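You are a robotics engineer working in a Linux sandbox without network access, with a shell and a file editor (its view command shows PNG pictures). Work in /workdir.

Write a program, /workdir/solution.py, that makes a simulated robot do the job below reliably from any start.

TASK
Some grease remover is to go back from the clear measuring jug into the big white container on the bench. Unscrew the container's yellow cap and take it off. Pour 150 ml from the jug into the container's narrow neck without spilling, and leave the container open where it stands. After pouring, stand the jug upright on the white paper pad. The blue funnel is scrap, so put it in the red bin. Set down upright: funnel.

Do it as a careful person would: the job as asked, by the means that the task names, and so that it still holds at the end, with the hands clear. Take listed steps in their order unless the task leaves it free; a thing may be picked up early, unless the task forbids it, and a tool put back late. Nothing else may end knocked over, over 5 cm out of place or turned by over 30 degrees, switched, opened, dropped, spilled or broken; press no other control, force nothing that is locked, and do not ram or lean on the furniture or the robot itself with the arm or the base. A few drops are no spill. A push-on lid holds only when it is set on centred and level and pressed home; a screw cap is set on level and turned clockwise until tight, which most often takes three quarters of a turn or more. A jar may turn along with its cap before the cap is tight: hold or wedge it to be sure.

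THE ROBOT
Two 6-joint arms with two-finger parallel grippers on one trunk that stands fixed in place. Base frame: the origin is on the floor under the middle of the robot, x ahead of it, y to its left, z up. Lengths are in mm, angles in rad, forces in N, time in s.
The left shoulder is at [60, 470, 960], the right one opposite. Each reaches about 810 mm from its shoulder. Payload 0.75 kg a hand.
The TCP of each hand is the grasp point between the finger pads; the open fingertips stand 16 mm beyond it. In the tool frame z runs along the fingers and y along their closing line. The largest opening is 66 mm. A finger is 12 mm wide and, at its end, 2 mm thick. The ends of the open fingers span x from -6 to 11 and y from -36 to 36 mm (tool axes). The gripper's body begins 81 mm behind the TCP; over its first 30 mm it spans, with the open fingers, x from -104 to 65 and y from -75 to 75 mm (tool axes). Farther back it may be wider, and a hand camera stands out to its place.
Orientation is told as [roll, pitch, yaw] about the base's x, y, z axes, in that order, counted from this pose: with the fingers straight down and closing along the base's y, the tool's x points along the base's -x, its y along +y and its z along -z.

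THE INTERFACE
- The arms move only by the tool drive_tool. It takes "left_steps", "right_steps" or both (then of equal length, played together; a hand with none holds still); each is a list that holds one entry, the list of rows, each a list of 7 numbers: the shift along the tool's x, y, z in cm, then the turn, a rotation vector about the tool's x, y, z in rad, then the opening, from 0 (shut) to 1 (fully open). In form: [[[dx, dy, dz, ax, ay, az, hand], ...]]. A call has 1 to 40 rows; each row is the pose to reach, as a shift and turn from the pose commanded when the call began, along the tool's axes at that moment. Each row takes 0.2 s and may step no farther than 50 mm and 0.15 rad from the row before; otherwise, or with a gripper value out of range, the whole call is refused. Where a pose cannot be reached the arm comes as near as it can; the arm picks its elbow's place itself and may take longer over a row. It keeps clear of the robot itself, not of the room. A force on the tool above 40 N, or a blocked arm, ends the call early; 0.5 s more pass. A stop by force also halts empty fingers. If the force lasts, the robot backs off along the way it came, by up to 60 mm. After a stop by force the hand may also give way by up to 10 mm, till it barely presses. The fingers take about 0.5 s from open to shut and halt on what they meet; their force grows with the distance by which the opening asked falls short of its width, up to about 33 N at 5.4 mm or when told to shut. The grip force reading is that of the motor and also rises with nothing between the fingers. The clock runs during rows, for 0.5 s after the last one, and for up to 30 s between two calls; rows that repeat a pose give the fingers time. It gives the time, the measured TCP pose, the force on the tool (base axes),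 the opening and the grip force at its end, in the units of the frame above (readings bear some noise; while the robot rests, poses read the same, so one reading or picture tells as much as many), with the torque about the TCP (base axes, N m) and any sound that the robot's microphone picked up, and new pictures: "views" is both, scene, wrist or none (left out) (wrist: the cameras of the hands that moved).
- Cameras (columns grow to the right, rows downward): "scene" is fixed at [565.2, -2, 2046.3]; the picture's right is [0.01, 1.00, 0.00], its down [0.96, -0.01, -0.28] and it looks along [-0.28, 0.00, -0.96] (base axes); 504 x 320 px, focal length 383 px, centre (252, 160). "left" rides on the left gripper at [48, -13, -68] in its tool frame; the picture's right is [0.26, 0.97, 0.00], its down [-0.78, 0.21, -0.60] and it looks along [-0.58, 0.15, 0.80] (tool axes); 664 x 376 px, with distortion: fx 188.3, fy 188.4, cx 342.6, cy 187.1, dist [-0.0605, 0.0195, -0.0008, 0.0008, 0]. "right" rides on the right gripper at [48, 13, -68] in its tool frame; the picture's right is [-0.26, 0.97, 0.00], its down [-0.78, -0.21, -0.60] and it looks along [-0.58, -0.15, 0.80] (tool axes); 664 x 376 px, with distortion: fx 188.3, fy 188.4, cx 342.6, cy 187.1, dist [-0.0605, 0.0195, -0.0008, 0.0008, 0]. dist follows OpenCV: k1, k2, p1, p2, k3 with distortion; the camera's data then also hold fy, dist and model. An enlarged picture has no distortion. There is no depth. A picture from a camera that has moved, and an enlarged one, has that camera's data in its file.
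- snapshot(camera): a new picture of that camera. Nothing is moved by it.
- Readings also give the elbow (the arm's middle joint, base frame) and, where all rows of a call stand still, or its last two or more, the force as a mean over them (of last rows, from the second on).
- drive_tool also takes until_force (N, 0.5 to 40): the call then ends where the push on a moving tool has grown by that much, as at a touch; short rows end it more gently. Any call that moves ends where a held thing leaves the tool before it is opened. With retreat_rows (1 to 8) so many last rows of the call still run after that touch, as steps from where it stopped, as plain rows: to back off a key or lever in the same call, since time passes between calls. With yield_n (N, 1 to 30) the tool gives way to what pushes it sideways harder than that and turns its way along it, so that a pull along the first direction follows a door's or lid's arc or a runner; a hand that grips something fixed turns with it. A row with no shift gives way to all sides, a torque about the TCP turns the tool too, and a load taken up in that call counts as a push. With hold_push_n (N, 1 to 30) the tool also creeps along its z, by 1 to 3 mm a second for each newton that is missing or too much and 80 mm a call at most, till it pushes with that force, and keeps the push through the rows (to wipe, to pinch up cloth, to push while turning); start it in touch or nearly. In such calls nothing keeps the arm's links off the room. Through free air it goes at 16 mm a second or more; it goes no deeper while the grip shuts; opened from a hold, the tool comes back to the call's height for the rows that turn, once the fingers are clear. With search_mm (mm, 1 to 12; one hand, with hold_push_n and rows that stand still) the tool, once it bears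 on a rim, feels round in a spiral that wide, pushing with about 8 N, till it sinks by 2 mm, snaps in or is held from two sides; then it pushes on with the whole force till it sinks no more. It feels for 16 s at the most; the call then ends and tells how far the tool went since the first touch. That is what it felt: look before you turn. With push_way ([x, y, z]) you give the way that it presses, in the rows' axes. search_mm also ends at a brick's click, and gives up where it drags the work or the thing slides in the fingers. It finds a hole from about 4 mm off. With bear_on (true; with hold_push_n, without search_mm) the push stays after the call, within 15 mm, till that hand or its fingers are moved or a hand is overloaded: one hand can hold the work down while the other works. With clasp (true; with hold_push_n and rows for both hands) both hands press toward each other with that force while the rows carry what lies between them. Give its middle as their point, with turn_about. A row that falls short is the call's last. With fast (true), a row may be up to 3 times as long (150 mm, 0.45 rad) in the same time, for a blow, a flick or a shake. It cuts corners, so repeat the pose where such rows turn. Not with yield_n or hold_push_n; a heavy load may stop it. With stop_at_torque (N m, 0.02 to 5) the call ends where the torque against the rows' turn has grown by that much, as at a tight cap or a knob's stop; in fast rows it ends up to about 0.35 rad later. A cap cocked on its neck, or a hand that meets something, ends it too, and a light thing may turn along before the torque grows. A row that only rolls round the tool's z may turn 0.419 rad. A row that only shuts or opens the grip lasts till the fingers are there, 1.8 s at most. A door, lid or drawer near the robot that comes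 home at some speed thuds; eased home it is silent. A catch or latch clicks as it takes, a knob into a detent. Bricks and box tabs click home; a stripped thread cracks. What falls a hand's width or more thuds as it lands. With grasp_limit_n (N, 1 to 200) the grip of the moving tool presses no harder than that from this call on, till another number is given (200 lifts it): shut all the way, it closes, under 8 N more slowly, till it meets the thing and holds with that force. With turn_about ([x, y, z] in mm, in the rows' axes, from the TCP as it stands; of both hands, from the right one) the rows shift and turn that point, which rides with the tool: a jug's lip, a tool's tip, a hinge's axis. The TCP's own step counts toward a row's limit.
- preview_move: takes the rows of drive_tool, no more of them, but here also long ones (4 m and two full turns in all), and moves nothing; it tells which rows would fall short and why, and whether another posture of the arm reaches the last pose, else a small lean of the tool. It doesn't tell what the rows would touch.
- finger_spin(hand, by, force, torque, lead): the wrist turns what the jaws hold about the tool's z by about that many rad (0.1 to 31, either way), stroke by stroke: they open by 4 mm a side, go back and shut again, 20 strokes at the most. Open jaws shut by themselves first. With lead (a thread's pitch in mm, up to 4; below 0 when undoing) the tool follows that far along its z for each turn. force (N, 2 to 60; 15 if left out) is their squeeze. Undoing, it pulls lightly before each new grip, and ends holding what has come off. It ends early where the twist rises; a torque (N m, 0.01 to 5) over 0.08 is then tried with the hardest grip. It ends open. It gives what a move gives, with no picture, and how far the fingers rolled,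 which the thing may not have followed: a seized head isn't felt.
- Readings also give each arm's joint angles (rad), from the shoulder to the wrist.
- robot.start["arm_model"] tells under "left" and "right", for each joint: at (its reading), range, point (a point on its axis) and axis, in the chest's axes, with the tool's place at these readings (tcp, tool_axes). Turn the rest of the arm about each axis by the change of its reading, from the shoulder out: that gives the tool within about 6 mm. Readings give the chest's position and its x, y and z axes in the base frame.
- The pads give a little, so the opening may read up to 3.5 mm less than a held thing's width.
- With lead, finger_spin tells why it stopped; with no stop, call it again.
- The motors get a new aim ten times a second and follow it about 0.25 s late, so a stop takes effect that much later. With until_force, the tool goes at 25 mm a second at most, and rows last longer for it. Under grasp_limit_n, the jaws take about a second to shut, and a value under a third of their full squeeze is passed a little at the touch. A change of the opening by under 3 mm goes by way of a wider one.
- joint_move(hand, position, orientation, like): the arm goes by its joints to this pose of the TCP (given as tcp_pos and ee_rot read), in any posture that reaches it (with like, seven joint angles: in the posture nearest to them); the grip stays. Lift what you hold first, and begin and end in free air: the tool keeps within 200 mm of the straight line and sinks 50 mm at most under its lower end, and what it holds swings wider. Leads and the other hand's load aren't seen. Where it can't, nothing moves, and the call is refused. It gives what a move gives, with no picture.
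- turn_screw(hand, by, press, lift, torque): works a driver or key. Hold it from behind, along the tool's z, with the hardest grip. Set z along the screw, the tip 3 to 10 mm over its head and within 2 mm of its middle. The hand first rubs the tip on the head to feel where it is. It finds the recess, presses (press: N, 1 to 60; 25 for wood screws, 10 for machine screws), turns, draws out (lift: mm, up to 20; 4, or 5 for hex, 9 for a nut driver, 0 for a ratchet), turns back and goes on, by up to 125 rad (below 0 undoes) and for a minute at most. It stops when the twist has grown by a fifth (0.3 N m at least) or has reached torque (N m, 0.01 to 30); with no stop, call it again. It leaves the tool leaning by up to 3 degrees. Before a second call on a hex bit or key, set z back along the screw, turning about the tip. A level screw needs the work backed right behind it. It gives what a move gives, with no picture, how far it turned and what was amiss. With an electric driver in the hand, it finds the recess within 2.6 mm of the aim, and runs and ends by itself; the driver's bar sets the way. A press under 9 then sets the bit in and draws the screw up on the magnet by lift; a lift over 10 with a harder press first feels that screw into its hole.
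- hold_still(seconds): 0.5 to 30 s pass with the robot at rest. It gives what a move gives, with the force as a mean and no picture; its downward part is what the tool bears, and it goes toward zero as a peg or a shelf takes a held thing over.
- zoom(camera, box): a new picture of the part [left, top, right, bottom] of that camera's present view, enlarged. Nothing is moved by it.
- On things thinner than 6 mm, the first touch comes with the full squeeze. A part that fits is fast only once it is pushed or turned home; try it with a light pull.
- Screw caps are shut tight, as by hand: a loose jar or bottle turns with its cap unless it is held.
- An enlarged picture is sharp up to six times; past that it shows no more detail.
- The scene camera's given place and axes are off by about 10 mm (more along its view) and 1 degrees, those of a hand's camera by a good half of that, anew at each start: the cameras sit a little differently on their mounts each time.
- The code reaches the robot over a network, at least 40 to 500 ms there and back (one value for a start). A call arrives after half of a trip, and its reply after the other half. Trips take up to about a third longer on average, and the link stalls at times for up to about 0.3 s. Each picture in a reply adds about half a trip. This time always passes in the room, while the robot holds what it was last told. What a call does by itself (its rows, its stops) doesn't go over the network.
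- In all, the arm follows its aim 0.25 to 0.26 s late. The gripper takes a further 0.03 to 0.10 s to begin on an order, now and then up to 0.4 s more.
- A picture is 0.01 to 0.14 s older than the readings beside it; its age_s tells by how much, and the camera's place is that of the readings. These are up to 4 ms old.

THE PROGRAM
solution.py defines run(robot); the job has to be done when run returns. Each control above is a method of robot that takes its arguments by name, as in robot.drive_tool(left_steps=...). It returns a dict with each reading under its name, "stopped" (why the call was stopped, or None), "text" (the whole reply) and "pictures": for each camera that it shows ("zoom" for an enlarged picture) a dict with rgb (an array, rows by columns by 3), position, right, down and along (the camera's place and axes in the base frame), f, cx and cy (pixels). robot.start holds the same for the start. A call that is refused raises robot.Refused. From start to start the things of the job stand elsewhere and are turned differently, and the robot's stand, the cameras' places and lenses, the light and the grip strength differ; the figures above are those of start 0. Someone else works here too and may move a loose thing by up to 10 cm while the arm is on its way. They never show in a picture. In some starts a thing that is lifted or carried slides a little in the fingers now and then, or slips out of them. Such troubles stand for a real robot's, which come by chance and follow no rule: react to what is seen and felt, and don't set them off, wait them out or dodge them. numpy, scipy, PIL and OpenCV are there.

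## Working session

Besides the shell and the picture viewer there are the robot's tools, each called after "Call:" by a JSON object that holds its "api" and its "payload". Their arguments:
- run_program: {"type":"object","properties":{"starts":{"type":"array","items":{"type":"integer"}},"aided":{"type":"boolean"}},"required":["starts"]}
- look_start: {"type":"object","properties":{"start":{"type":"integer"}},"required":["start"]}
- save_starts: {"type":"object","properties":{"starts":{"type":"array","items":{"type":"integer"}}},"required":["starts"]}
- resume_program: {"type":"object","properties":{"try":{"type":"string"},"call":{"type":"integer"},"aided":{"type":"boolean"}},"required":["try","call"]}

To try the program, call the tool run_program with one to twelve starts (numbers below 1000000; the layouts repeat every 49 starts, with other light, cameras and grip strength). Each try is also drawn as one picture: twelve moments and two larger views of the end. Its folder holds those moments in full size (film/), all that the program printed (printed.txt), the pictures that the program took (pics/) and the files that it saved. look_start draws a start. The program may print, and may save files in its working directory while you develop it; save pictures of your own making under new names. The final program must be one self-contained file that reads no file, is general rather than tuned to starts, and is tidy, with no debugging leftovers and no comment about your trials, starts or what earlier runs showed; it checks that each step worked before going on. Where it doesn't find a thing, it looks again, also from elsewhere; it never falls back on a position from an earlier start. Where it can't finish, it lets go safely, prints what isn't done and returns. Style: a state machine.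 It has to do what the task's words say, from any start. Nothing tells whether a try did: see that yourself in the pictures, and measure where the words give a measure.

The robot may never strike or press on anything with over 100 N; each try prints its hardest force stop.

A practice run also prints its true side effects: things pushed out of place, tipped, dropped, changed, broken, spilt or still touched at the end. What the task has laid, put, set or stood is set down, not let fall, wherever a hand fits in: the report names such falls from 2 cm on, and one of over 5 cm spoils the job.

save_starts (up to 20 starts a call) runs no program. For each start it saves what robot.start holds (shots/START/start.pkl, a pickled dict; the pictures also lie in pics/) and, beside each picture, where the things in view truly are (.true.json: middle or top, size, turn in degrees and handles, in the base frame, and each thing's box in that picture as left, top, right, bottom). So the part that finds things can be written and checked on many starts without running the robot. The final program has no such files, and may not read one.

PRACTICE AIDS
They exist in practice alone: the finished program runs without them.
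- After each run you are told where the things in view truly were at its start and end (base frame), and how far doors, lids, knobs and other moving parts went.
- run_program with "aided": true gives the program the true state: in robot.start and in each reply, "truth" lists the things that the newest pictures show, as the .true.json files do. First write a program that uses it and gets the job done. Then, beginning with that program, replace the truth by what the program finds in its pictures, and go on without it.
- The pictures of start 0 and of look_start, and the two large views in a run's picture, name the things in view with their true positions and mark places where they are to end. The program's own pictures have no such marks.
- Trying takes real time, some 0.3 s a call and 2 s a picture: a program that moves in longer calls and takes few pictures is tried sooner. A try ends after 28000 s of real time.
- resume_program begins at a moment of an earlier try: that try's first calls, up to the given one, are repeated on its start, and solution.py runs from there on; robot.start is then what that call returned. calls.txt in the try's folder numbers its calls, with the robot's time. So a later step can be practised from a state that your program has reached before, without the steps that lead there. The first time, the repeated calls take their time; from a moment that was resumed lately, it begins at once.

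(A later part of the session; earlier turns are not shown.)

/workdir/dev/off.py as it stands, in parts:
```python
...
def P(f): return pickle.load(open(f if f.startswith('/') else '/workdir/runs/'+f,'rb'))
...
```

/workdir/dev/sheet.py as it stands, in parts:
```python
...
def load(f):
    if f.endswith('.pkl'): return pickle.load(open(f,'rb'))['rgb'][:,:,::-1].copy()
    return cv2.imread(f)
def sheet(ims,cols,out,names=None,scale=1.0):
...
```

```bash
cd /workdir; cat dev/vision.py; cat dev/jug.py
```

```text
def sample(img, uv):
    uv = np.asarray(uv, np.float32) - 0.5
    flat = uv.reshape(-1, uv.shape[-2], 2)
    out = cv2.remap(img, flat[..., 0], flat[..., 1], cv2.INTER_LINEAR, borderMode=cv2.BORDER_REPLICATE)
    return out.reshape(uv.shape[:-1] + img.shape[2:])


def grey_gains(rgb):
    px = rgb.reshape(-1, 3).astype(np.float32)
    px = px[(px.min(1) > 60) & (px.max(1) < 240) & (np.ptp(px, axis=1) < 0.25 * px.max(1))]
    return np.median(px[:, 1:2] / px, axis=0).astype(np.float32) if len(px) else np.ones(3, np.float32)


class View(Cam):
    """A picture with its camera and its feature maps, which run from 0 to about 1."""

    def __init__(self, pic, gains):
        super().__init__(pic)
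        self.img = cv2.GaussianBlur(self.rgb.astype(np.float32), (0, 0), 0.6) * gains
        self.size = np.array(self.rgb.shape[1::-1])
        self.maps = {}

    def map(self, kind):
        if kind not in self.maps:
            r, g, b = cv2.split(self.img)
            total = (r + g + b) / 3 + 25
            if kind == "yellow":
                m = np.clip((np.minimum(r, g) - b) / total / 0.45, 0, 1)
            elif kind == "brown":
                m = np.clip((r / 2 + g / 2 - b) / total / 0.2, -0.2, 1)
            elif kind == "liquid":
                m = 0.35 * self.map("brown") - 0.9 * np.log(b + 25)
            elif kind == "blue":
                m = np.clip((b - r) / total / 0.5, 0, 1)
            elif kind == "red":
                m = np.clip((r - np.maximum(g, b)) / total / 0.5, 0, 1)
            elif kind in ("tick", "tick end"):
                m = np.clip((r - g) / total / 0.25, -0.3, 1)
            elif kind == "glint":
                m = np.clip(total - cv2.medianBlur(total, 5), 0, 20) / 12
            elif kind == "edge":
                m = np.log(self.img + 25) * 2.5
            elif kind == "white":
                m = np.log(self.img.min(2) + 25) * 2
            else:
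                m = -np.log(total) * 2
            self.maps[kind] = m.astype(np.float32)
        return self.maps[kind]

    def inside(self, uv, border=2):
        return np.all((uv > border) & (uv < self.size - border), axis=-1)


def ring(r, z, n=48):
    a = np.arange(n) * 2 * math.pi / n
    return np.stack([r * np.cos(a), r * np.sin(a), np.full(n, float(z))], 1)


def hull(uv, first=0):
    i = cv2.convexHull(uv.astype(np.float32), returnPoints=False)[:, 0] + first
    return np.stack([i, np.roll(i, -1)], 1)


def strand(n, first=0, closed=False):
    i = np.arange(n) + first
    return np.stack([i, np.roll(i, -1)], 1)[:n if closed else n - 1]


def probes(uv, segments, spacing=3.0):
    d = uv[segments[:, 1]] - uv[segments[:, 0]]
    size = np.linalg.norm(d, axis=1) + 1e-9
    end = np.cumsum(size)
    count = int(np.clip(end[-1] / spacing, min(len(segments), 12), 160))
    s = (np.arange(count) + 0.5) * end[-1] / count
    k = np.searchsorted(end, s)
    return segments[k], (1 - (end[k] - s) / size[k])[:, None], np.stack([d[k, 1], -d[k, 0]], 1) / size[k, None]


def feel(view, kind, c, n, reach):
    """Looks along the normals n from the points c for a feature; gives its offset and how clear it is."""
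    blur = max(1.0, reach / 5)
    o = np.arange(-reach - 3 * blur, reach + 3 * blur + 0.01, 0.5)
    side = np.stack([-n[:, 1], n[:, 0]], 1)
    across = o[None, :, None] * n[:, None]
    prof = sum(sample(view.map(kind), (c + k * side)[:, None] + across) for k in (-2, -1, 0, 1, 2)) / 5
    k = np.arange(-int(6 * blur), int(6 * blur) + 1) * 0.5 / blur
    if kind in ("tick", "glint"):
        kern = (1 - (k / 1.4) ** 2) * np.exp(-(k / 1.4) ** 2 / 2)
        kern = (kern - kern.mean()) * blur ** 0.5 * 2
        kern = kern / kern[kern > 0].sum() * 2 * blur ** 0.5
    else:
        kern = -k * np.exp(-k ** 2 / 2)
        kern = kern / kern[kern > 0].sum()
    resp = cv2.filter2D(prof, -1, kern[None].astype(np.float32), borderType=cv2.BORDER_REPLICATE)
    if kind == "tick end":
        resp = 2 * np.abs(resp)
    if kind == "edge":
        resp = np.minimum(np.linalg.norm(resp, axis=2), 0.6 + 0.1 * np.linalg.norm(resp, axis=2))
    j = np.clip((resp * np.exp(-(o / reach) ** 2 / 2) * (np.abs(o) <= reach)).argmax(1), 1, len(o) - 2)
    a, b, e = (resp[np.arange(len(j)), j + k] for k in (-1, 0, 1))
    peak = (b >= a) & (b >= e)
    return o[j] + 0.25 * np.clip((e - a) / np.maximum(2 * b - a - e, 1e-6), -2, 2), np.clip(b / 0.15 - 0.5, 0, 1) * peak


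def fit(view, points, curves, x0, spread, reaches=(16, 10, 6, 4, 3, 2), start=None):
    """Moves the model points(x) till its curves(uv, x, reach) lie on the picture's features.

    x0 and spread are the prior. Gives x and, for each named curve, the share of it that was found.
    """
    x0, spread = np.array(x0, float), np.array(spread, float)
    x = x0.copy() if start is None else np.array(start, float)
    free = np.flatnonzero(spread > 0)
    for reach in reaches:
        uv = view.project(points(x))
        parts = []
        for name, kind, segments in curves(uv, x, reach):
            if len(segments):
                seg, t, n = probes(uv, segments)
                c = uv[seg[:, 0]] * (1 - t) + uv[seg[:, 1]] * t
                shift, clear = feel(view, kind, c, n, reach)
                parts.append((seg, t, n, (c * n).sum(1) + shift, clear * view.inside(c), np.full(len(c), name)))
        seg, t, n, goal, clear, names = (np.concatenate(a) for a in zip(*parts))

        def at(p):
            q = view.project(points(p))
            return ((q[seg[:, 0]] * (1 - t) + q[seg[:, 1]] * t) * n).sum(1)

        now = at(x)
        J = np.stack([(at(x + 1e-3 * np.diag(spread)[i]) - now) / 1e-3 for i in free], 1)
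        step = np.zeros(len(free))
        for _ in range(6):
            err = goal - now - J @ step
            w = clear / (1 + (err / max(0.6, reach / 4)) ** 2) * min(1.0, 100 / len(err)) / max(0.5, reach / 5) ** 2
            step = np.linalg.solve(J.T @ (J * w[:, None]) + np.eye(len(free)),
                                   J.T @ (w * (goal - now)) - (x - x0)[free] / spread[free])
        x[free] += step * spread[free]
    found = clear * (np.abs(goal - at(x)) < 1.3)
    return x, {name: float(found[names == name].mean()) for name in map(str, np.unique(names))}


def blobs(mask, least=12):
    n, labels, stats, _ = cv2.connectedComponentsWithStats(mask.astype(np.uint8))
    return [np.argwhere(labels == i)[:, ::-1] + 0.5 for i in range(1, n) if stats[i, 4] >= least]


def moved(T, x, pivot):
    """T shifted by x[:3] and turned by x[3:6] (base axes) about its own point pivot."""
    R = Rot.from_rotvec(x[3:6]).as_matrix() @ T[:3, :3]
    return pose(T[:3, :3] @ pivot + T[:3, 3] + x[:3] - R @ pivot, R)


def carry(T, points):
    return np.asarray(points, float) @ T[:3, :3].T + T[:3, 3]


JUG_LIP = np.array([-70.0, 0.0, 144.0])
JUG_MIDDLE = np.array([0.0, 0.0, 70.0])
JUG_FLOOR = 4.6
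MARK_HEIGHTS = (37.7, 52.8, 67.3, 81.4, 95.1, 108.4, 121.3)


def jug_wall(z):
    return 50.1 + 0.067 * z


def jug_rim(n=96):
    a = np.linspace(-math.pi, math.pi, n, endpoint=False)
    spout = np.exp(-(a / math.radians(17.5)) ** 2)
    r = 58.6 + 11.4 * spout
    return np.stack([-r * np.cos(a), r * np.sin(a), 144.5 - 0.5 * spout], 1)


def jug_marks():
    """For each mark of the scale four points along it, then a short stroke across its end."""
    points = []
    for k, z in enumerate(MARK_HEIGHTS):
        first, last = -110.5, -100.5 if k % 2 else -93.0
        a = np.radians([*np.linspace(first + 1, last - 1, 4), first, first])
        h = z + np.array([0, 0, 0, 0, -0.3, 0.3])
        points.append(np.stack([jug_wall(h) * np.cos(a), jug_wall(h) * np.sin(a), h], 1))
    return np.vstack(points)


JUG = np.vstack([jug_rim(), ring(jug_wall(1.5), 1.5), ring(jug_wall(110), 110), jug_marks()])
SLICES = np.linspace(JUG_FLOOR, 144, 141)[:-1] + (144 - JUG_FLOOR) / 280


def volume(level, slope):
    """Millilitres below a surface that cuts the jug's axis at level and rises by slope toward the spout."""
    r = 48.3 + 0.0635 * SLICES
    d = np.clip((SLICES - level) / (max(slope, 0.02) * r), -1, 1)
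    return (r * r * (np.arccos(d) - d * np.sqrt(1 - d * d))).sum() * (144 - JUG_FLOOR) / 140e3


def brim_volume(tilt):
    return volume(JUG_LIP[2] + (JUG_LIP[0] + 1) * math.tan(tilt), math.tan(tilt))


def brim_tilt(ml):
    return brentq(lambda tilt: brim_volume(tilt) - np.clip(ml, 20, 900), 0.2, 1.45)


def liquid(ml, up, n=64):
    """The corners of the liquid in the jug's frame: a ring on the floor, then the ring of the surface."""
    g = np.array([up[0], up[1], 0.0]) / up[2]
    level = brentq(lambda z: volume(z, np.linalg.norm(g)) - max(ml, 5), -600, 300, xtol=1e-6)
    e = ring(1, 0, n)
    room = level - JUG_FLOOR - 48.3 * (e @ g)
    low = e * 48.3 + UP * JUG_FLOOR
    top = low + np.clip(room / (1 + 0.058 * (e @ g)), 0, 139)[:, None] * (e * 0.058 + UP)
    dry = np.minimum(room, 0)[:, None] * g / max(g @ g, 1e-9)
    return np.vstack([low + dry, top + dry])


def pour_pose(lip, azimuth, tilt):
    """The jug's pose with its lip at that place, pouring toward azimuth."""
    R = rotz(azimuth + math.pi) @ roty(-tilt)
    return pose(np.array(lip, float) - R @ JUG_LIP, R)
```

```bash
cd /workdir; cat dev/track.py; cat dev/cand.py; cat dev/xlib.py; cat dev/pourlib.py; cat dev/off.py; cat dev/tc.py
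```

```text
def best_fit(view, points, curves, x0, spread, tries, reaches=(16, 10, 6, 4, 3, 2), weights=None):
    """The best of several fits that begin at scattered values."""
    rng = np.random.default_rng(0)
    best = (-1.0, None, None)
    for k in range(tries):
        start = np.array(x0) + rng.normal(size=len(x0)) * spread * (0.6 if k else 0)
        x, found = fit(view, points, curves, x0, spread, reaches, start)
        score = sum(v * (weights or {}).get(name, 1) for name, v in found.items())
        if score > best[0]:
            best = (score, x, found)
    return best[1:]


def jug_points(J, ml, up):
    return carry(J, np.vstack([JUG, liquid(ml, up @ J[:3, :3])]))


def jug_curves(view, J):
    """The outlines of a jug seen from the side."""
    low = len(JUG)
    marks = 192 + 6 * np.arange(7)[:, None]
    eye = (view.p - J[:3, 3]) @ J[:3, :3]
    near = ring(1, 0, 64) @ unit(eye * [1, 1, 0]) > 0.17

    def curves(uv, x, reach):
        surface = strand(64, low + 64, True)
        body = hull(np.vstack([uv[low:low + 64], uv[low + 64:]]), low)
        out = [("liquid", "liquid", body[(body < low + 64).any(1)]), ("level", "liquid", surface[near & np.roll(near, -1)])]
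        if reach <= 10:
            out += [("rim", "glint", strand(96, 0, True)), ("marks", "tick", (marks[:, None] + strand(4)).reshape(-1, 2))]
        if reach <= 6:
            out += [("ends", "tick end", marks + [4, 5])]
        if reach <= 4:
            wall = hull(uv[96:192], 96)
            out += [("wall", "edge", wall[(wall < 144).any(1)]), ("far", "edge", surface[~near])]
        return out
    return curves


NECK = np.vstack([ring(21, 0), ring(21.3, -8)])


def neck_curves(uv, x, reach):
    side = hull(uv)
    return [("mouth", "edge", strand(48, 0, True)), ("sides", "edge", side[(side < 48).sum(1) == 1])]


def disc(radius, size):
    k = np.hypot(*np.mgrid[-size:size + 1, -size:size + 1]) <= radius
    return k.astype(np.float32)


def spots(view, name, count=3):
    """The likeliest places of a thing: patches of its colour and size that stand out from what is round them."""
    kind, z, inner, outer, area = LOOKS[name]
    x, y = np.meshgrid(np.arange(80.0, 860, 4), np.arange(-720.0, 660, 4), indexing="ij")
    grid = np.stack([x, y, np.full(x.shape, z)], -1)
    uv = view.project(grid)
    flat = sample(view.map(kind), uv)
    size = int(outer / 4) + 4
    middle, rest = disc(inner / 4, size), disc(size, size) - disc(outer / 4, size)
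    score = cv2.filter2D(flat, -1, middle / middle.sum() - rest / rest.sum())
    if name in ("container", "open container"):
        score += cv2.filter2D(sample(view.map("white"), uv), -1, rest / rest.sum())
    allowed = (x > area[0]) & (x < area[1]) & (y > area[2]) & (y < area[3])
    score[~(allowed & view.inside(uv) & ((grid - view.p) @ view.R[:, 2] > 50))] = -np.inf
    found = []
    while len(found) < count and np.isfinite(score.max()):
        found.append(grid.reshape(-1, 3)[score.argmax()])
        score[np.linalg.norm(grid - found[-1], axis=-1) < 80] = -np.inf
    return found


LOOKS = {
    "container": ("yellow", 1082, 20, 28, (160, 560, -220, 280)),
    "jug": ("brown", 830, 48, 62, (170, 580, -480, 0)),
    "pad": ("white", 809, 50, 95, (250, 760, -620, 0)),
    "funnel": ("blue", 815, 50, 70, (170, 690, 50, 540)),
    "bin": ("red", 860, 80, 140, (300, 740, -200, 240)),
}

import pickle, os
class X:
    """exploration helper"""
    def __init__(self, robot):
        self.robot = robot; self.r = robot.start
        self.cmd = {s: read_pose(self.r, s) for s in ("left", "right")}
        self.hand = {"left": 1.0, "right": 1.0}
        self.pics = dict(self.r.get("pictures") or {})
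        self.truth = {}; self.log = []
        self.take(self.r)
    def take(self, r):
        if "left_tcp_pos" in r: self.r = r
        for t in (r.get("truth") or []) if not isinstance(r.get("truth"), dict) else r["truth"].get("things", []):
            self.truth[t["name"]] = t
        if r.get("stopped"): print("STOP", r["stopped"])
        return r
    def meas(self, s): return read_pose(self.r, s)
    def drive(self, s, poses, hand=None, **kw):
        if hand is not None: self.hand[s] = hand
        r = None
        for k in range(0, len(poses), 40):
            C = self.cmd[s]; rows = []
            for T in poses[k:k+40]:
                D = np.linalg.inv(C) @ T
                rows.append([float(v) for v in (*D[:3, 3] / 10, *rotvec(D[:3, :3]), self.hand[s])])
            r = self.take(self.robot.drive_tool(**{s + "_steps": [rows]}, **kw))
            self.cmd[s] = poses[k:k+40][-1]
            if r["stopped"]:
                self.cmd[s] = self.meas(s); break
        return r
    def go(self, s, T, step=30, turn=0.12, **kw):
        return self.drive(s, line(self.cmd[s], T, step, turn), **kw)
    def jgo(self, s, T, q=None, **kw):
        q0 = min(ik(s, self.cmd[s], 0), key=lambda q: np.abs(q - read_q(self.r, s)).sum())
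        q1 = min(ik(s, T), key=lambda a: np.abs(a - (q0 if q is None else q)).sum())
        n = 2
        while True:
            P = [fk(s, q0 + (q1 - q0) * i / n) for i in range(n + 1)]
            if all(len(line(a, b, 40, 0.13)) == 1 for a, b in zip(P, P[1:])): break
            n += 1
        return self.drive(s, P[1:], **kw)
    def grip(self, s, h, n=4, **kw):
        return self.drive(s, [self.cmd[s]] * n, hand=h, **kw)
    def show(self, s, tag=""):
        M = self.meas(s); C = self.cmd[s]
        print(tag, s, "t=%.1f" % self.r["clock"], "pos", M[:3, 3].round(1), "err", (M[:3, 3] - C[:3, 3]).round(1),
              "roterr", np.degrees(rotvec(M[:3, :3] @ C[:3, :3].T)).round(1), "F", self.r[s + "_ft_force"], "Tq", self.r[s + "_wrist_torque"],
              "w", self.r[s + "_width"], self.r[s + "_finger_force"], "q", read_q(self.r, s).round(2))
    def keep(self, tag, pic, r):
        d = dict(pic); d["reading"] = {k: v for k, v in self.r.items() if k not in ("pictures", "text", "arm_model")}
        d["truth"] = r.get("truth"); d["cmd"] = dict(self.cmd)
        pickle.dump(d, open(tag + ".pkl", "wb"))
    def snap(self, cam, tag=None):
        r = self.take(self.robot.snapshot(camera=cam)); p = r["pictures"][cam]; self.pics[cam] = p
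        if tag: self.keep(tag, p, r)
        return p
    def zoom_box(self, cam, box, tag=None):
        r = self.take(self.robot.zoom(camera=cam, box=[int(round(b)) for b in box])); p = r["pictures"]["zoom"]
        if tag: self.keep(tag, p, r)
        return p
    def camnow(self, cam):
        c = Cam(self.robot.start["pictures"][cam]) if cam in (self.robot.start.get("pictures") or {}) else Cam(self.pics.get(cam) or self.snap(cam))
        if cam != "scene":
            M = self.meas(cam); sy = 1 if cam == "right" else -1
            c.p = M[:3, :3] @ np.array([48, 13 * sy, -68]) + M[:3, 3]
            c.R = M[:3, :3] @ np.array([[-0.257 * sy, 0.966, 0], [-0.777, -0.206 * sy, -0.595], [-0.575, -0.153 * sy, 0.804]]).T
        return c
    def zoom(self, cam, P, radius, tag=None):
        c = self.camnow(cam); P = np.array(P, float)
        pts = c.project(P + radius * np.array([c.R[:, 0], -c.R[:, 0], c.R[:, 1], -c.R[:, 1]]))
        H, W = c.rgb.shape[:2]
        lo = np.maximum(pts.min(0), 0); hi = np.minimum(pts.max(0), [W, H])
        return self.zoom_box(cam, [*lo, *hi], tag)
    def obj(self, name):
        t = [v for k, v in self.truth.items() if name in k][0]
        return np.array(t.get("centre", t.get("top")), float), math.radians(t.get("yaw", 0))

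def look_pose(side, eye, target, roll=0.0, off=0.25):
    """tool pose that puts the camera at eye with target `off` rad from the tool's z toward the picture's middle"""
    d = unit(np.array(target, float) - eye)
    R = rotz(math.atan2(d[1], d[0])) @ roty(-math.asin(d[2]) - math.pi / 2) @ R_DOWN @ rotz(roll) @ roty(off)
    return pose(np.array(eye, float) - R @ np.array([48, 13 if side == "right" else -13, -68]), R)

class Pour:
    def __init__(self, x, neck, psi, G):
        self.x = x; self.neck = np.array(neck, float); self.psi = psi; self.G = G; self.ml = 307; self.C = np.eye(4)
        self.gains = grey_gains(x.snap("left")["rgb"]); x.snap("scene")
    def see_neck(self):
        v = View(self.x.zoom("left", self.neck, 45, "neck"), self.gains); N = pose(self.neck, np.eye(3))
        p, q = best_fit(v, lambda p: carry(moved(N, p, np.zeros(3)), NECK), neck_curves, [0] * 6, np.array([12, 12, 12, .05, .05, 0]), 60, weights={"sides": .5})
        self.C = moved(N, p, np.zeros(3)) @ np.linalg.inv(N); print("neck", p.round(2), q)
    def see(self, tag, tries=3):
        J = self.C @ self.x.meas("right") @ np.linalg.inv(self.G); up = self.C[:3, 2]
        v = View(self.x.zoom("left", carry(J, [-25, 0, 65]), 75, tag), self.gains)
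        pts = lambda p: jug_points(moved(J, p, JUG_MIDDLE), p[6], unit(up + [p[7], p[8], 0]))
        s = 1 if tries > 5 else 0.4
        p, q = best_fit(v, pts, jug_curves(v, J), [0, 0, 0, 0, 0, 0, self.ml, 0, 0], np.array([12 * s] * 3 + [.06 * s] * 3 + [30, .005, .005]), tries, (30, 16, 10, 10, 6, 6, 4, 3, 2)[0 if tries > 5 else 1:], {"ends": .3, "far": .3})
        self.J = np.linalg.inv(self.C) @ moved(J, p, JUG_MIDDLE); self.G = np.linalg.inv(self.J) @ self.x.meas("right"); self.ml = p[6]
        self.tilt = math.acos(self.J[2, 2]); self.e = (carry(self.J, JUG_LIP) - self.neck) @ rotz(self.psi)
        print(tag, "t%.1f" % self.x.r["clock"], "lip", self.e.round(1), "tilt %.2f" % math.degrees(self.tilt), "ml %.1f" % self.ml, "brim %.0f" % brim_volume(self.tilt), "roll %.1f" % math.degrees(self.J[2, 1]), "q %.2f" % sum(q.values()), "F %.0f" % np.linalg.norm(self.x.r["right_ft_force"]))
    def step(self, off, tilt, n=2, sp=0.02):
        x = self.x; s = "right"; T = pour_pose(self.neck + rotz(self.psi) @ off, self.psi, math.radians(tilt)) @ self.G
        qof = lambda T: min(ik(s, T, 0), key=lambda q: np.abs(q - read_q(x.r, s)).sum())
        for k in range(n):
            if k and np.linalg.norm(T[:3, 3] - x.meas(s)[:3, 3]) < 2: break
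            x.go(s, fk(s, qof(x.cmd[s]) + qof(T) - read_q(x.r, s)), step=5, turn=sp)
import pickle,json,glob,sys,os
exec(open('/workdir/dev/base.py').read())
sys.path.insert(0,'/workdir/dev')
from sheet import sheet
def P(f): return pickle.load(open(f if f.startswith('/') else '/workdir/runs/'+f,'rb'))
def truth(s): return {t['name'].split()[-1]:t for c in ('left','right','scene') for t in json.load(open(f'/workdir/shots/{s}/pics/000_{c}.true.json'))['things']}
def sample(img,uv):
    uv=np.asarray(uv,np.float32); sh=uv.shape[:-1]; u=uv.reshape(-1,sh[-1],2)-0.5
    o=cv2.remap(img,u[...,0],u[...,1],cv2.INTER_LINEAR,borderMode=cv2.BORDER_REPLICATE)
    return o.reshape(sh+img.shape[2:])
__name__='x'; exec(open('/workdir/dev/tj.py').read()); exec(open('cand.py').read())
L=json.load(open('layouts.json'))
for s in range(39):
    d=pickle.load(open(f'/workdir/shots/{s}/start.pkl','rb'))['pictures']['scene']; v=View(d,grey_gains(d['rgb'])); out=[]
    for n in LOOKS:
        e=[np.linalg.norm(p[:2]-L[str(s)][n][:2]) for p in spots(v,n,4)]; k=int(np.argmin(e))
        if k or e[k]>45: out.append((n,k,round(e[k])))
    if out: print(s,out)
```

```bash
cd /workdir; cat dev/tj.py; cat dev/vis0.py; cat dev/xv.py; cat dev/sheet.py; cat dev/mk.sh; cat dev/layouts.json | head -c 1500; cat shots/2/pics/000_scene.true.json | head -c 3000
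```

```text
exec(open('/workdir/dev/off.py').read())
for f in ('vision','jug','track'): exec(open('/workdir/dev/%s.py'%f).read())
np.set_printoptions(suppress=True,linewidth=200)
import time
def overlay(v,pts,curves,x,flip=True):
    im=v.rgb[:,:,::-1].copy(); uv=v.project(pts)
    for (n,k,sg),col in zip(curves(uv,x,2),[(0,255,0),(0,255,255),(255,0,255),(255,255,0),(0,0,255),(255,128,0),(255,255,255),(0,128,255)]*2):
        if not len(sg): continue
        seg,t,_=probes(uv,sg,6); c=uv[seg[:,0]]*(1-t)+uv[seg[:,1]]*t
        for p in c:
            if np.abs(p).max()<3000: cv2.circle(im,tuple(((p-.5)*16).astype(int)),12,col,-1,cv2.LINE_AA,4)
    return cv2.rotate(im,cv2.ROTATE_180) if flip else im
def trueJ(d):
    t=[o for o in d['truth'] if o['name'].endswith('jug')][0]; R=rotz(math.radians(t['yaw']-4*t['tilt']/50))@roty(-math.radians(t['tilt']))
    return pose(np.array(t['centre'])-R@[14,0,72.5],R),t
if __name__=='__main__':
  G=grey_gains(P('014_start2/l_full.pkl')['rgb']); ims=[]
  for f in ['014_start2/l_'+n for n in ('0_165','30_160','45_177','52_179')]+['012_start2/l_25','012_start2/l_45','013_start2/v95_15','013_start2/v95_30']:
    d=P(f+'.pkl'); v=View(d,G); J,t=trueJ(d)
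    pts=lambda x: jug_points(moved(J,x,JUG_MIDDLE),x[6],unit([x[7],x[8],1])); cv=jug_curves(v,J); t0=time.time()
    x,q=best_fit(v,pts,cv,[0,0,0,0,0,0,320,0,0],np.array([12,12,12,.06,.06,.06,50,.06,.06]),12,(30,16,10,10,6,6,4,3,2),{'ends':.3,'far':.3})
    K=moved(J,x,JUG_MIDDLE); up=unit([x[7],x[8],1])
    print(f,x[:3].round(1),np.degrees(x[3:6]).round(1),'ml',x[6].round(1),np.degrees(x[7:]).round(1),'tilt',round(math.degrees(math.acos(up@K[:3,2])),1),t['tilt'],{k:round(a,2) for k,a in q.items()},round(time.time()-t0,1))
    ims.append(overlay(v,pts(x),cv,x))
  sheet(ims[:4],2,'/workdir/pics/sheet.png')

def sample(img, uv):
    uv = np.asarray(uv, np.float32) - 0.5
    flat = uv.reshape(-1, uv.shape[-2], 2)
    out = cv2.remap(img, flat[..., 0], flat[..., 1], cv2.INTER_LINEAR, borderMode=cv2.BORDER_REPLICATE)
    return out.reshape(uv.shape[:-1] + img.shape[2:])


def grey_gains(rgb):
    px = rgb.reshape(-1, 3).astype(np.float32)
    px = px[(px.min(1) > 60) & (px.max(1) < 240) & (np.ptp(px, axis=1) < 0.25 * px.max(1))]
    return np.median(px[:, 1:2] / px, axis=0).astype(np.float32)


def tint(rgb, gains, name):
    r, g, b = cv2.split(cv2.GaussianBlur(rgb.astype(np.float32), (0, 0), 0.6) * gains)
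    total = (r + g + b) / 3 + 25
    if name == "yellow":
        return np.clip((np.minimum(r, g) - b) / total / 0.45, 0, 1)
    if name == "brown":
        return np.clip((np.minimum(r, g) - b) / total / 0.15, -0.3, 1)
    if name == "blue":
        return np.clip((b - r) / total / 0.5, 0, 1)
    if name == "red":
        return np.clip((r - np.maximum(g, b)) / total / 0.5, 0, 1)


def ring(r, z, n=48):
    a = np.arange(n) * 2 * math.pi / n
    return np.stack([r * np.cos(a), r * np.sin(a), np.full(n, float(z))], 1)


def hull_segments(uv):
    i = cv2.convexHull(uv.astype(np.float32), returnPoints=False)[:, 0]
    return np.stack([i, np.roll(i, -1)], 1)


def probes(uv, segments, spacing):
    d = uv[segments[:, 1]] - uv[segments[:, 0]]
    size = np.linalg.norm(d, axis=1) + 1e-9
    end = np.cumsum(size)
    s = np.arange(spacing / 2, end[-1], max(spacing, end[-1] / 300))
    k = np.searchsorted(end, s)
    t = 1 - (end[k] - s) / size[k]
    return segments[k], t[:, None], np.stack([d[k, 1], -d[k, 0]], 1) / size[k, None]


def fit_outline(cam, score, model, x0, spread, reaches=(16, 10, 6, 3, 2), segments=hull_segments, floor=0.15):
    x0, spread = np.array(x0, float), np.array(spread, float)
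    x = x0.copy()
    H, W = score.shape
    for reach in reaches:
        uv = cam.project(model(x))
        seg, t, n = probes(uv, segments(uv), 3.0)
        at = lambda p: (lambda q: q[seg[:, 0]] * (1 - t) + q[seg[:, 1]] * t)(cam.project(model(p)))
        c = at(x)
        blur = max(1.0, reach / 5)
        o = np.arange(-reach - 3 * blur, reach + 3 * blur + 0.01, 0.5)
        side = np.stack([-n[:, 1], n[:, 0]], 1)
        prof = sum(sample(score, (c + k * side)[:, None] + o[None, :, None] * n[:, None]) for k in (-1, 0, 1)) / 3
        k = np.arange(-int(6 * blur), int(6 * blur) + 1) * 0.5
        kern = -k * np.exp(-k ** 2 / 2 / blur ** 2)
        resp = cv2.filter2D(prof, -1, (kern / kern[kern > 0].sum())[None].astype(np.float32), borderType=cv2.BORDER_REPLICATE)
        j = np.clip((resp * np.exp(-(o / reach) ** 2 / 2) * (np.abs(o) <= reach)).argmax(1), 1, len(o) - 2)
        a, b, e = (resp[np.arange(len(j)), j + k] for k in (-1, 0, 1))
        goal = (c * n).sum(1) + o[j] + 0.5 * np.clip((e - a) / (2 * np.maximum(2 * b - a - e, 1e-6)), -1, 1)
        inside = (c[:, 0] > 2) & (c[:, 0] < W - 2) & (c[:, 1] > 2) & (c[:, 1] < H - 2)
        trust = np.clip(b / floor - 0.5, 0, 1) * inside
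        for _ in range(4):
            now = (at(x) * n).sum(1)
            J = np.stack([((at(x + 1e-3 * s) * n).sum(1) - now) / 1e-3 for s in np.diag(spread)], 1)
            err = goal - now
            w = trust / (1 + (err / max(0.6, reach / 4)) ** 2) * min(1.0, 60 / len(err)) / max(0.5, reach / 6) ** 2
            x += spread * np.linalg.solve(J.T @ (J * w[:, None]) + np.eye(len(x)), J.T @ (w * err) - (x - x0) / spread)
    good = trust * (np.abs(goal - (at(x) * n).sum(1)) < 1.5)
    return x, good.sum() / len(good)


def blobs(mask, least=12):
    n, labels, stats, centres = cv2.connectedComponentsWithStats(mask.astype(np.uint8))
    return [np.argwhere(labels == i)[:, ::-1] + 0.5 for i in range(1, n) if stats[i, 4] >= least]


def placed(points, x):
    return points @ Rot.from_rotvec([x[3], x[4], 0]).as_matrix().T + x[:3]


CAP = np.vstack([ring(24, -11), ring(24, 9), ring(22.5, 11)])
FLOOR, R_FLOOR, TAPER = 3.0, 50.0, 0.053


def liquid(level, lean=0.0, across=0.0, n=64):
    """Corners of the liquid in the jug's frame (x toward the handle): surface z = level - lean * x - across * y."""
    e = ring(1, 0, n)
    slope = e[:, 0] * lean + e[:, 1] * across
    h = (level - FLOOR - R_FLOOR * slope) / (1 + TAPER * slope)
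    low = e * R_FLOOR + UP * FLOOR
    top = low + np.maximum(h, 0)[:, None] * (e * TAPER + UP)
    g = np.array([lean, across, 0.0])
    back = np.minimum(level - FLOOR - R_FLOOR * slope, 0)[:, None] * g / max(g @ g, 1e-9)
    return np.vstack([low + back, top + back])

def see_cap(x, side, guess, tag=None):
    gains = grey_gains(x.robot.start["pictures"][side]["rgb"]) if side in (x.robot.start.get("pictures") or {}) else grey_gains(x.snap(side)["rgb"])
    c = Cam(x.zoom(side, guess, 60, tag)); S = tint(c.rgb, gains, "yellow")
    b = max(blobs(S > 0.6), key=len)
    m = lambda p: placed(CAP, p)
    d = unit(c.rays(b.mean(0)))
    p = c.p + d * np.linalg.norm(guess - c.p)
    for _ in range(3):
        a = cv2.contourArea(cv2.convexHull(c.project(CAP + p).astype(np.float32)))
        p = c.p + (p - c.p) * math.sqrt(a / len(b))
    r, q = fit_outline(c, S, m, [*p, 0, 0], [20, 20, 20, 0.07, 0.07])
    print("cap seen", r[:3].round(1), np.degrees(r[3:]).round(1), round(q, 2))
    return r[:3]
def tr(x, tag=""):
    x.snap("scene")
    print(tag, [(k.split()[-1], t["centre"], t.get("yaw"), t.get("tilt")) for k, t in x.truth.items() if k.split()[-1] in ("container", "lid", "jug")])
def settle(x, s, T, n=3, tol=1.2, **kw):
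    for _ in range(n):
        e = T[:3, 3] - x.meas(s)[:3, 3]
        if np.linalg.norm(e) < tol: break
        C = x.cmd[s]
        x.go(s, pose(C[:3, 3] + e, C[:3, :3]), **kw)
def see_liquid(x, side, base, tag=None):
    gains = grey_gains(x.snap(side, tag and tag + "f")["rgb"])
    c = Cam(x.zoom(side, base + [0, 0, 30], 90, tag)); S = tint(c.rgb, gains, "brown")
    r, q = fit_outline(c, S, lambda p: placed(liquid(p[5]), p), [*base, 0, 0, 45], [20, 20, 10, 0.05, 0.05, 10], reaches=(40, 25, 16, 10, 6, 3, 2))
    print("liquid seen", r[:3].round(1), np.degrees(r[3:5]).round(1), r[5].round(1), round(q, 2))
    return r
LIP = np.array([-70.0, 0, 145])
def jug_pose(lip, psi, th):
    R = rotz(psi + math.pi) @ roty(-th)
    return pose(np.array(lip, float) - R @ LIP, R)
def trj(x, tag=""):
    x.zoom("scene", x.meas("right")[:3, 3], 250)
    print(tag, [(k.split()[-1], t["centre"], t.get("yaw"), t.get("tilt")) for k, t in x.truth.items() if k.split()[-1] in ("container", "jug")])
import sys,pickle,cv2,numpy as np,glob,os
def load(f):
    if f.endswith('.pkl'): return pickle.load(open(f,'rb'))['rgb'][:,:,::-1].copy()
    return cv2.imread(f)
def sheet(ims,cols,out,names=None,scale=1.0):
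    H=max(i.shape[0] for i in ims); W=max(i.shape[1] for i in ims)
    rows=(len(ims)+cols-1)//cols
    S=np.zeros((rows*H,cols*W,3),np.uint8)
    for k,i in enumerate(ims):
        i=np.ascontiguousarray(i)
        if names: cv2.putText(i,names[k],(4,14),0,0.5,(0,255,255),1)
        S[k//cols*H:k//cols*H+i.shape[0],k%cols*W:k%cols*W+i.shape[1]]=i
    if scale!=1: S=cv2.resize(S,None,fx=scale,fy=scale,interpolation=cv2.INTER_AREA if scale<1 else cv2.INTER_CUBIC)
    cv2.imwrite(out,S)
if __name__=='__main__':
    cols=int(sys.argv[1]); scale=float(sys.argv[2]); fs=sys.argv[3:]
    sheet([load(f) for f in fs],cols,'/workdir/pics/sheet.png',[os.path.basename(f) for f in fs],scale)
#!/bin/bash
cd /workdir/dev; cat base.py xlib.py "$@" > ../solution.py
{"0": {"container": [353, 58, -164], "jug": [339, -191, -72], "pad": [527, -143, -30], "funnel": [514, 403, 168], "bin": [555, 90, 0]}, "1": {"container": [292, 50, 90], "jug": [306, -253, 91], "pad": [447, -253, -98], "funnel": [291, 258, -177], "bin": [447, 10, 0]}, "2": {"container": [309, 50, 90], "jug": [309, -240, -90], "pad": [522, -287, -95], "funnel": [337, 340, 154], "bin": [464, 10, 0]}, "3": {"container": [380, 0, 90], "jug": [395, -270, 81], "pad": [570, -256, 0], "funnel": [400, 234, 21], "bin": [535, -40, 0]}, "4": {"container": [284, 100, 90], "jug": [284, -165, -90], "pad": [438, -141, -177], "funnel": [408, 296, -145], "bin": [439, 60, 0]}, "5": {"container": [398, 50, 90], "jug": [391, -175, -84], "pad": [481, -392, 17], "funnel": [531, 273, -30], "bin": [553, 10, 0]}, "6": {"container": [283, -56, -92], "jug": [305, -243, 7], "pad": [410, -480, 126], "funnel": [331, 193, -50], "bin": [467, -40, 0]}, "7": {"container": [308, 50, 90], "jug": [304, -236, -108], "pad": [411, -447, 45], "funnel": [476, 255, 125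], "bin": [463, 10, 0]}, "8": {"container": [299, 50, 90], "jug": [314, -286, -90], "pad": [475, -434, 97], "funnel": [544, 214, -13], "bin": [454, 10, 0]}, "9": {"container": [285, 50, 90], "jug": [338, -225, 21], "pad": [454, -397, -10], "funnel": [368, 278, 145], "bin": [440, 10, 0]}, "10": {"container": [350, 24, 90], "jug": [327, -334, 20], "pad": [517, -288, -108], "funnel": [388, 296, -79], "bin": [505, -16, 0]}, "11": {"container": [339, 97, 84], {"time_s": 0.0, "things": [{"name": "grease remover container", "centre": [309.0, 50.0, 941.0], "size": [185.0, 128.0, 283.0], "yaw": 90.0, "tilt": 0, "foot_top_z": [800.0, 1083.0], "handles": [[309.0, 127.0, 982.0]], "box": [202, 134, 245, 195]}, {"name": "measuring jug", "centre": [309.0, -240.0, 872.0], "size": [173.0, 120.0, 145.0], "yaw": -90.0, "tilt": 0, "foot_top_z": [800.0, 945.0], "handles": [[309.0, -320.0, 880.0]], "box": [217, 62, 252, 112]}, {"name": "inspection pad", "centre": [522.0, -287.0, 804.0], "size": [148.0, 105.0, 9.0], "yaw": -95.0, "tilt": 0, "foot_top_z": [800.0, 809.0], "box": [166, 56, 201, 99]}, {"name": "funnel", "centre": [337.0, 340.0, 862.0], "size": [135.0, 115.0, 125.0], "yaw": 154.0, "tilt": 0, "foot_top_z": [800.0, 925.0], "box": [191, 230, 225, 262]}, {"name": "reject bin", "top": [464.0, 10.0, 804.0], "size": [136.0, 221.0], "yaw": 0.0}, {"name": "steel ring", "centre": [607.0, 490.0, 893.0], "size": [80.0, 80.0, 26.0], "yaw": -20.0, "tilt": 0, "foot_top_z": [880.0, 906.0], "box": [107, 274, 133, 300]}, {"name": "air valve", "centre": [592.0, -450.0, 860.0], "handles": [[592.0, -450.0, 866.0]], "moves": "turns", "axis": [0.0, 0.0, -1.0], "pivot": [592.0, -450.0, 845.0], "now": 0.0, "shut_open": [0.0, 90.0], "box": [164, 26, 173, 33]}, {"name": "lid", "centre": [309.0, 50.0, 1075.0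], "size": [48.0, 48.0, 22.0], "yaw": 90.0, "tilt": 0, "foot_top_z": [1064.0, 1086.0], "box": [213, 154, 229, 170]}]}
```

View /workdir/start0/pics/000_scene.png

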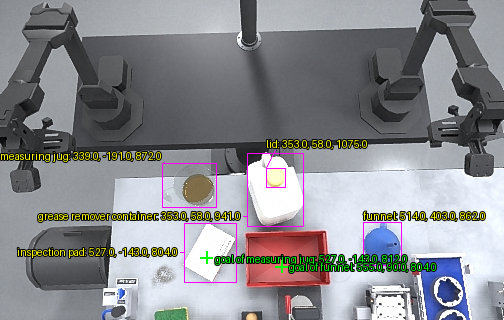

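```bash
cd /workdir; ls runs; ls runs/006_start1; python3 - <<'E'
exec(open('dev/off.py').read())
import glob
fs=sorted(glob.glob('runs/006_start*/s_con.pkl'))
ims=[P('/workdir/'+f)['rgb'][:,:,::-1] for f in fs]
print([i.shape for i in ims])
sheet(ims,4,'pics/sheet.png',[f.split('/')[1] for f in fs],0.75)
fs=sorted(glob.glob('runs/006_start*/s_jug.pkl'))
ims=[P('/workdir/'+f)['rgb'][:,:,::-1] for f in fs]
print([i.shape for i in ims])
sheet(ims,4,'pics/sheet2.png',[f.split('/')[1] for f in fs],0.75)
d=P('/workdir/'+fs[0]); print({k:v for k,v in d.items() if k not in('rgb','truth','reading','cmd')})
E
```

```text
002_start1
004_start0
005_start16
006_start1
006_start10
006_start14
006_start19
006_start2
006_start27
006_start28
006_start3
006_start4
006_start5
006_start6
006_start8
007_start2
008_start2
009_start3
010_start3
011_start2
012_start2
013_start2
014_start2
015_start2
016_start2
017_start2
018_start2
019_start2
020_start2
calls.txt
film
film.png
pics
printed.txt
s_bin.pkl
s_con.pkl
s_fun.pkl
s_jug.pkl
s_pad.pkl
solution.py
[(320, 504, 3), (320, 504, 3), (320, 504, 3), (320, 504, 3), (320, 504, 3), (320, 504, 3), (320, 504, 3), (320, 504, 3), (320, 504, 3), (320, 504, 3), (320, 504, 3), (320, 504, 3)]
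[(320, 504, 3), (320, 504, 3), (320, 504, 3), (320, 504, 3), (320, 504, 3), (320, 504, 3), (320, 504, 3), (320, 504, 3), (320, 504, 3), (320, 504, 3), (320, 504, 3), (320, 504, 3)]
{'position': array([ 385. ,  150.6, 2046.6]), 'right': array([-0.7821,  0.6231,  0.    ]), 'down': array([ 0.6117,  0.7678, -0.1906]), 'along': array([-0.1188, -0.1491, -0.9817]), 'f': 1563.0, 'cx': 504.4, 'cy': 344.9, 'age_s': 0.043}
```

View /workdir/pics/sheet.png

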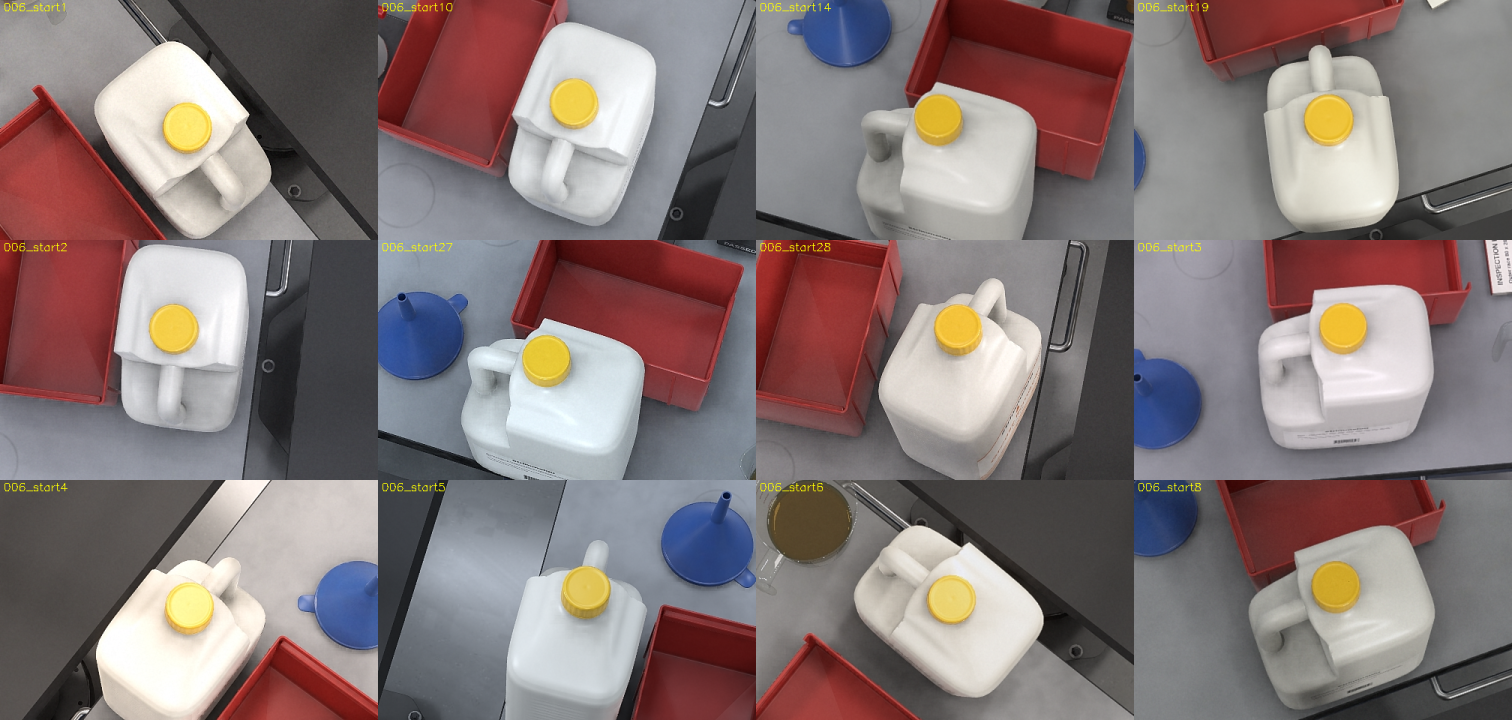

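View /workdir/pics/sheet2.png

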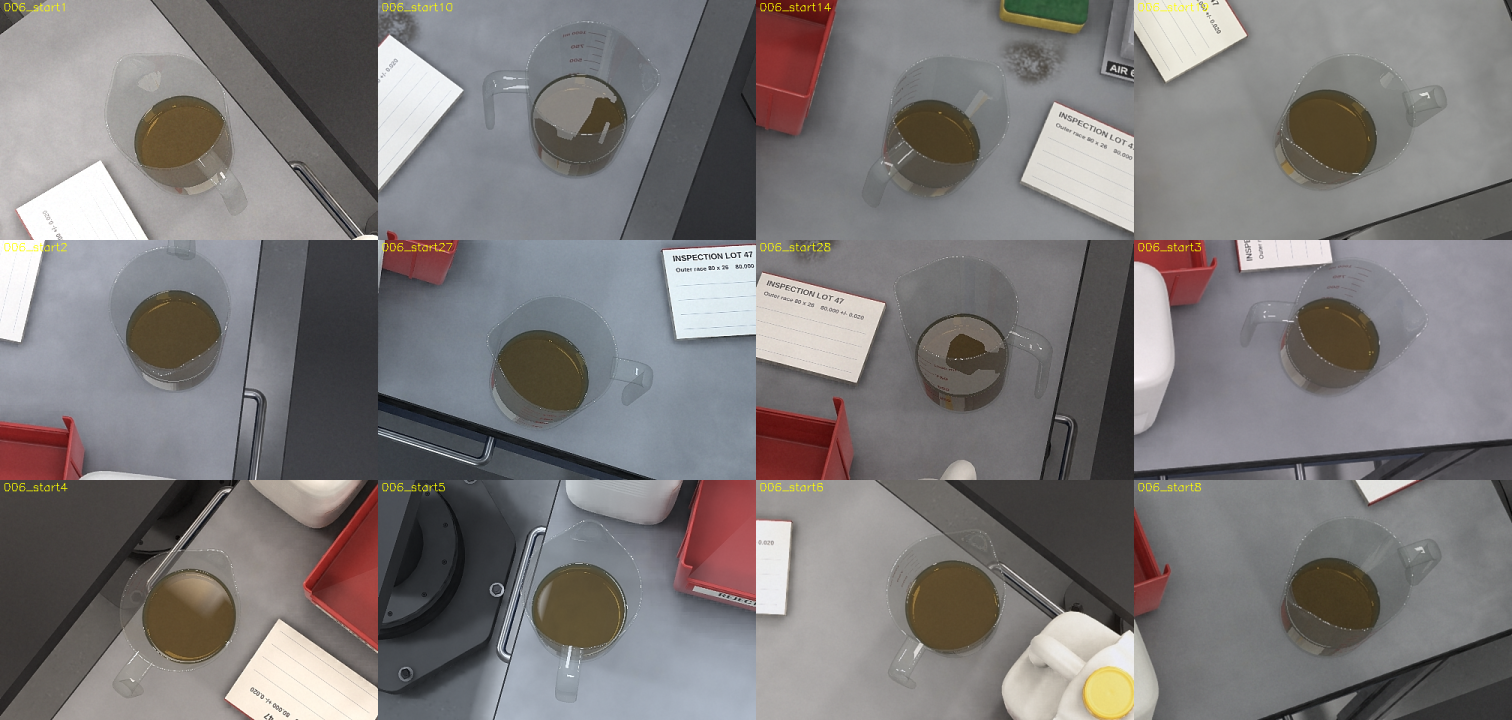

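```bash
cd /workdir; python3 - <<'E'
exec(open('dev/off.py').read())
import glob
ims=[]
for n in ('pad','bin','fun'):
  for s in (1,4,5,6,14,28):
    ims.append(P(f'006_start{s}/s_{n}.pkl')['rgb'][:,:,::-1])
sheet(ims,6,'pics/sheet.png',None,0.5)
ims=[pickle.load(open(f'shots/{s}/start.pkl','rb'))['pictures']['right']['rgb'][:,:,::-1] for s in (1,2,3,4,5,6)]
sheet(ims,3,'pics/sheet2.png',None,0.75)
L=json.load(open('dev/layouts.json'))
for s in range(39): print(s,*[tuple(v) for v in L[str(s)].values()])
E
```

```text
0 (353, 58, -164) (339, -191, -72) (527, -143, -30) (514, 403, 168) (555, 90, 0)
1 (292, 50, 90) (306, -253, 91) (447, -253, -98) (291, 258, -177) (447, 10, 0)
2 (309, 50, 90) (309, -240, -90) (522, -287, -95) (337, 340, 154) (464, 10, 0)
3 (380, 0, 90) (395, -270, 81) (570, -256, 0) (400, 234, 21) (535, -40, 0)
4 (284, 100, 90) (284, -165, -90) (438, -141, -177) (408, 296, -145) (439, 60, 0)
5 (398, 50, 90) (391, -175, -84) (481, -392, 17) (531, 273, -30) (553, 10, 0)
6 (283, -56, -92) (305, -243, 7) (410, -480, 126) (331, 193, -50) (467, -40, 0)
7 (308, 50, 90) (304, -236, -108) (411, -447, 45) (476, 255, 125) (463, 10, 0)
8 (299, 50, 90) (314, -286, -90) (475, -434, 97) (544, 214, -13) (454, 10, 0)
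9 (285, 50, 90) (338, -225, 21) (454, -397, -10) (368, 278, 145) (440, 10, 0)
10 (350, 24, 90) (327, -334, 20) (517, -288, -108) (388, 296, -79) (505, -16, 0)
11 (339, 97, 84) (363, -242, -48) (568, -171, 158) (445, 302, -99) (555, 40, 0)
12 (360, 0, 90) (350, -287, -85) (527, -269, -13) (523, 193, 8) (515, -40, 0)
13 (280, -12, 94) (282, -299, -100) (465, -376, 24) (306, 295, 71) (475, 10, 0)
14 (296, 50, 90) (385, -238, 147) (434, -433, -101) (492, 264, 106) (451, 10, 0)
15 (397, 6, -87) (382, -248, 98) (594, -275, 2) (495, 328, -99) (562, 10, 0)
16 (305, -47, 59) (299, -243, 0) (505, -391, 97) (444, 204, -86) (505, -11, 0)
17 (354, 50, 90) (354, -215, -90) (482, -442, 159) (352, 228, -91) (509, 10, 0)
18 (318, 40, 74) (384, -172, -2) (465, -384, -55) (365, 255, 24) (505, 39, 0)
19 (307, 52, -10) (326, -275, -94) (526, -158, -168) (393, 319, -36) (505, 42, 0)
20 (291, 50, 90) (291, -215, -90) (463, -371, 114) (285, 291, -174) (446, 10, 0)
21 (286, 128, -85) (307, -150, 126) (537, -283, -17) (514, 289, -49) (505, 42, 0)
22 (329, 50, 90) (394, -229, 85) (449, -445, -167) (395, 341, 36) (484, 10, 0)
23 (311, 100, 90) (394, -172, 108) (429, -397, -93) (362, 379, 71) (466, 60, 0)
24 (295, 51, -82) (284, -170, -90) (418, -263, 90) (397, 290, -28) (471, 10, 0)
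25 (331, 80, -92) (363, -165, -90) (535, -303, -75) (389, 303, 148) (518, 60, 0)
26 (437, 59, 92) (447, -224, -50) (652, -237, -89) (517, 264, -18) (605, 34, 0)
27 (284, 0, 90) (291, -298, -85) (462, -469, -69) (365, 198, -30) (439, -40, 0)
28 (308, 29, -104) (323, -245, 166) (518, -268, 175) (344, 232, 16) (505, -19, 0)
29 (293, 67, -94) (286, -237, -85) (445, -384, 70) (388, 373, -82) (465, 60, 0)
30 (356, 23, 124) (354, -272, -179) (537, -317, -11) (449, 344, -108) (555, 42, 0)
31 (306, 50, 90) (317, -225, -170) (450, -401, -103) (373, 352, -142) (461, 10, 0)
32 (312, -29, -176) (352, -297, 143) (542, -302, 78) (457, 190, -161) (505, -27, 0)
33 (292, 50, 90) (273, -168, 88) (475, -217, -22) (407, 297, 93) (447, 10, 0)
34 (421, 50, 90) (403, -217, 13) (570, -388, -13) (516, 277, -109) (576, 10, 0)
35 (345, 0, 90) (342, -300, 103) (526, -280, -78) (364, 195, -81) (500, -40, 0)
36 (304, 50, 90) (300, -287, -82) (481, -335, -67) (545, 261, 97) (459, 10, 0)
37 (400, 32, 90) (376, -297, 157) (606, -252, -79) (554, 261, 7) (555, -8, 0)
38 (355, 0, 90) (387, -315, -9) (518, -489, 113) (327, 195, 90) (510, -40, 0)
```

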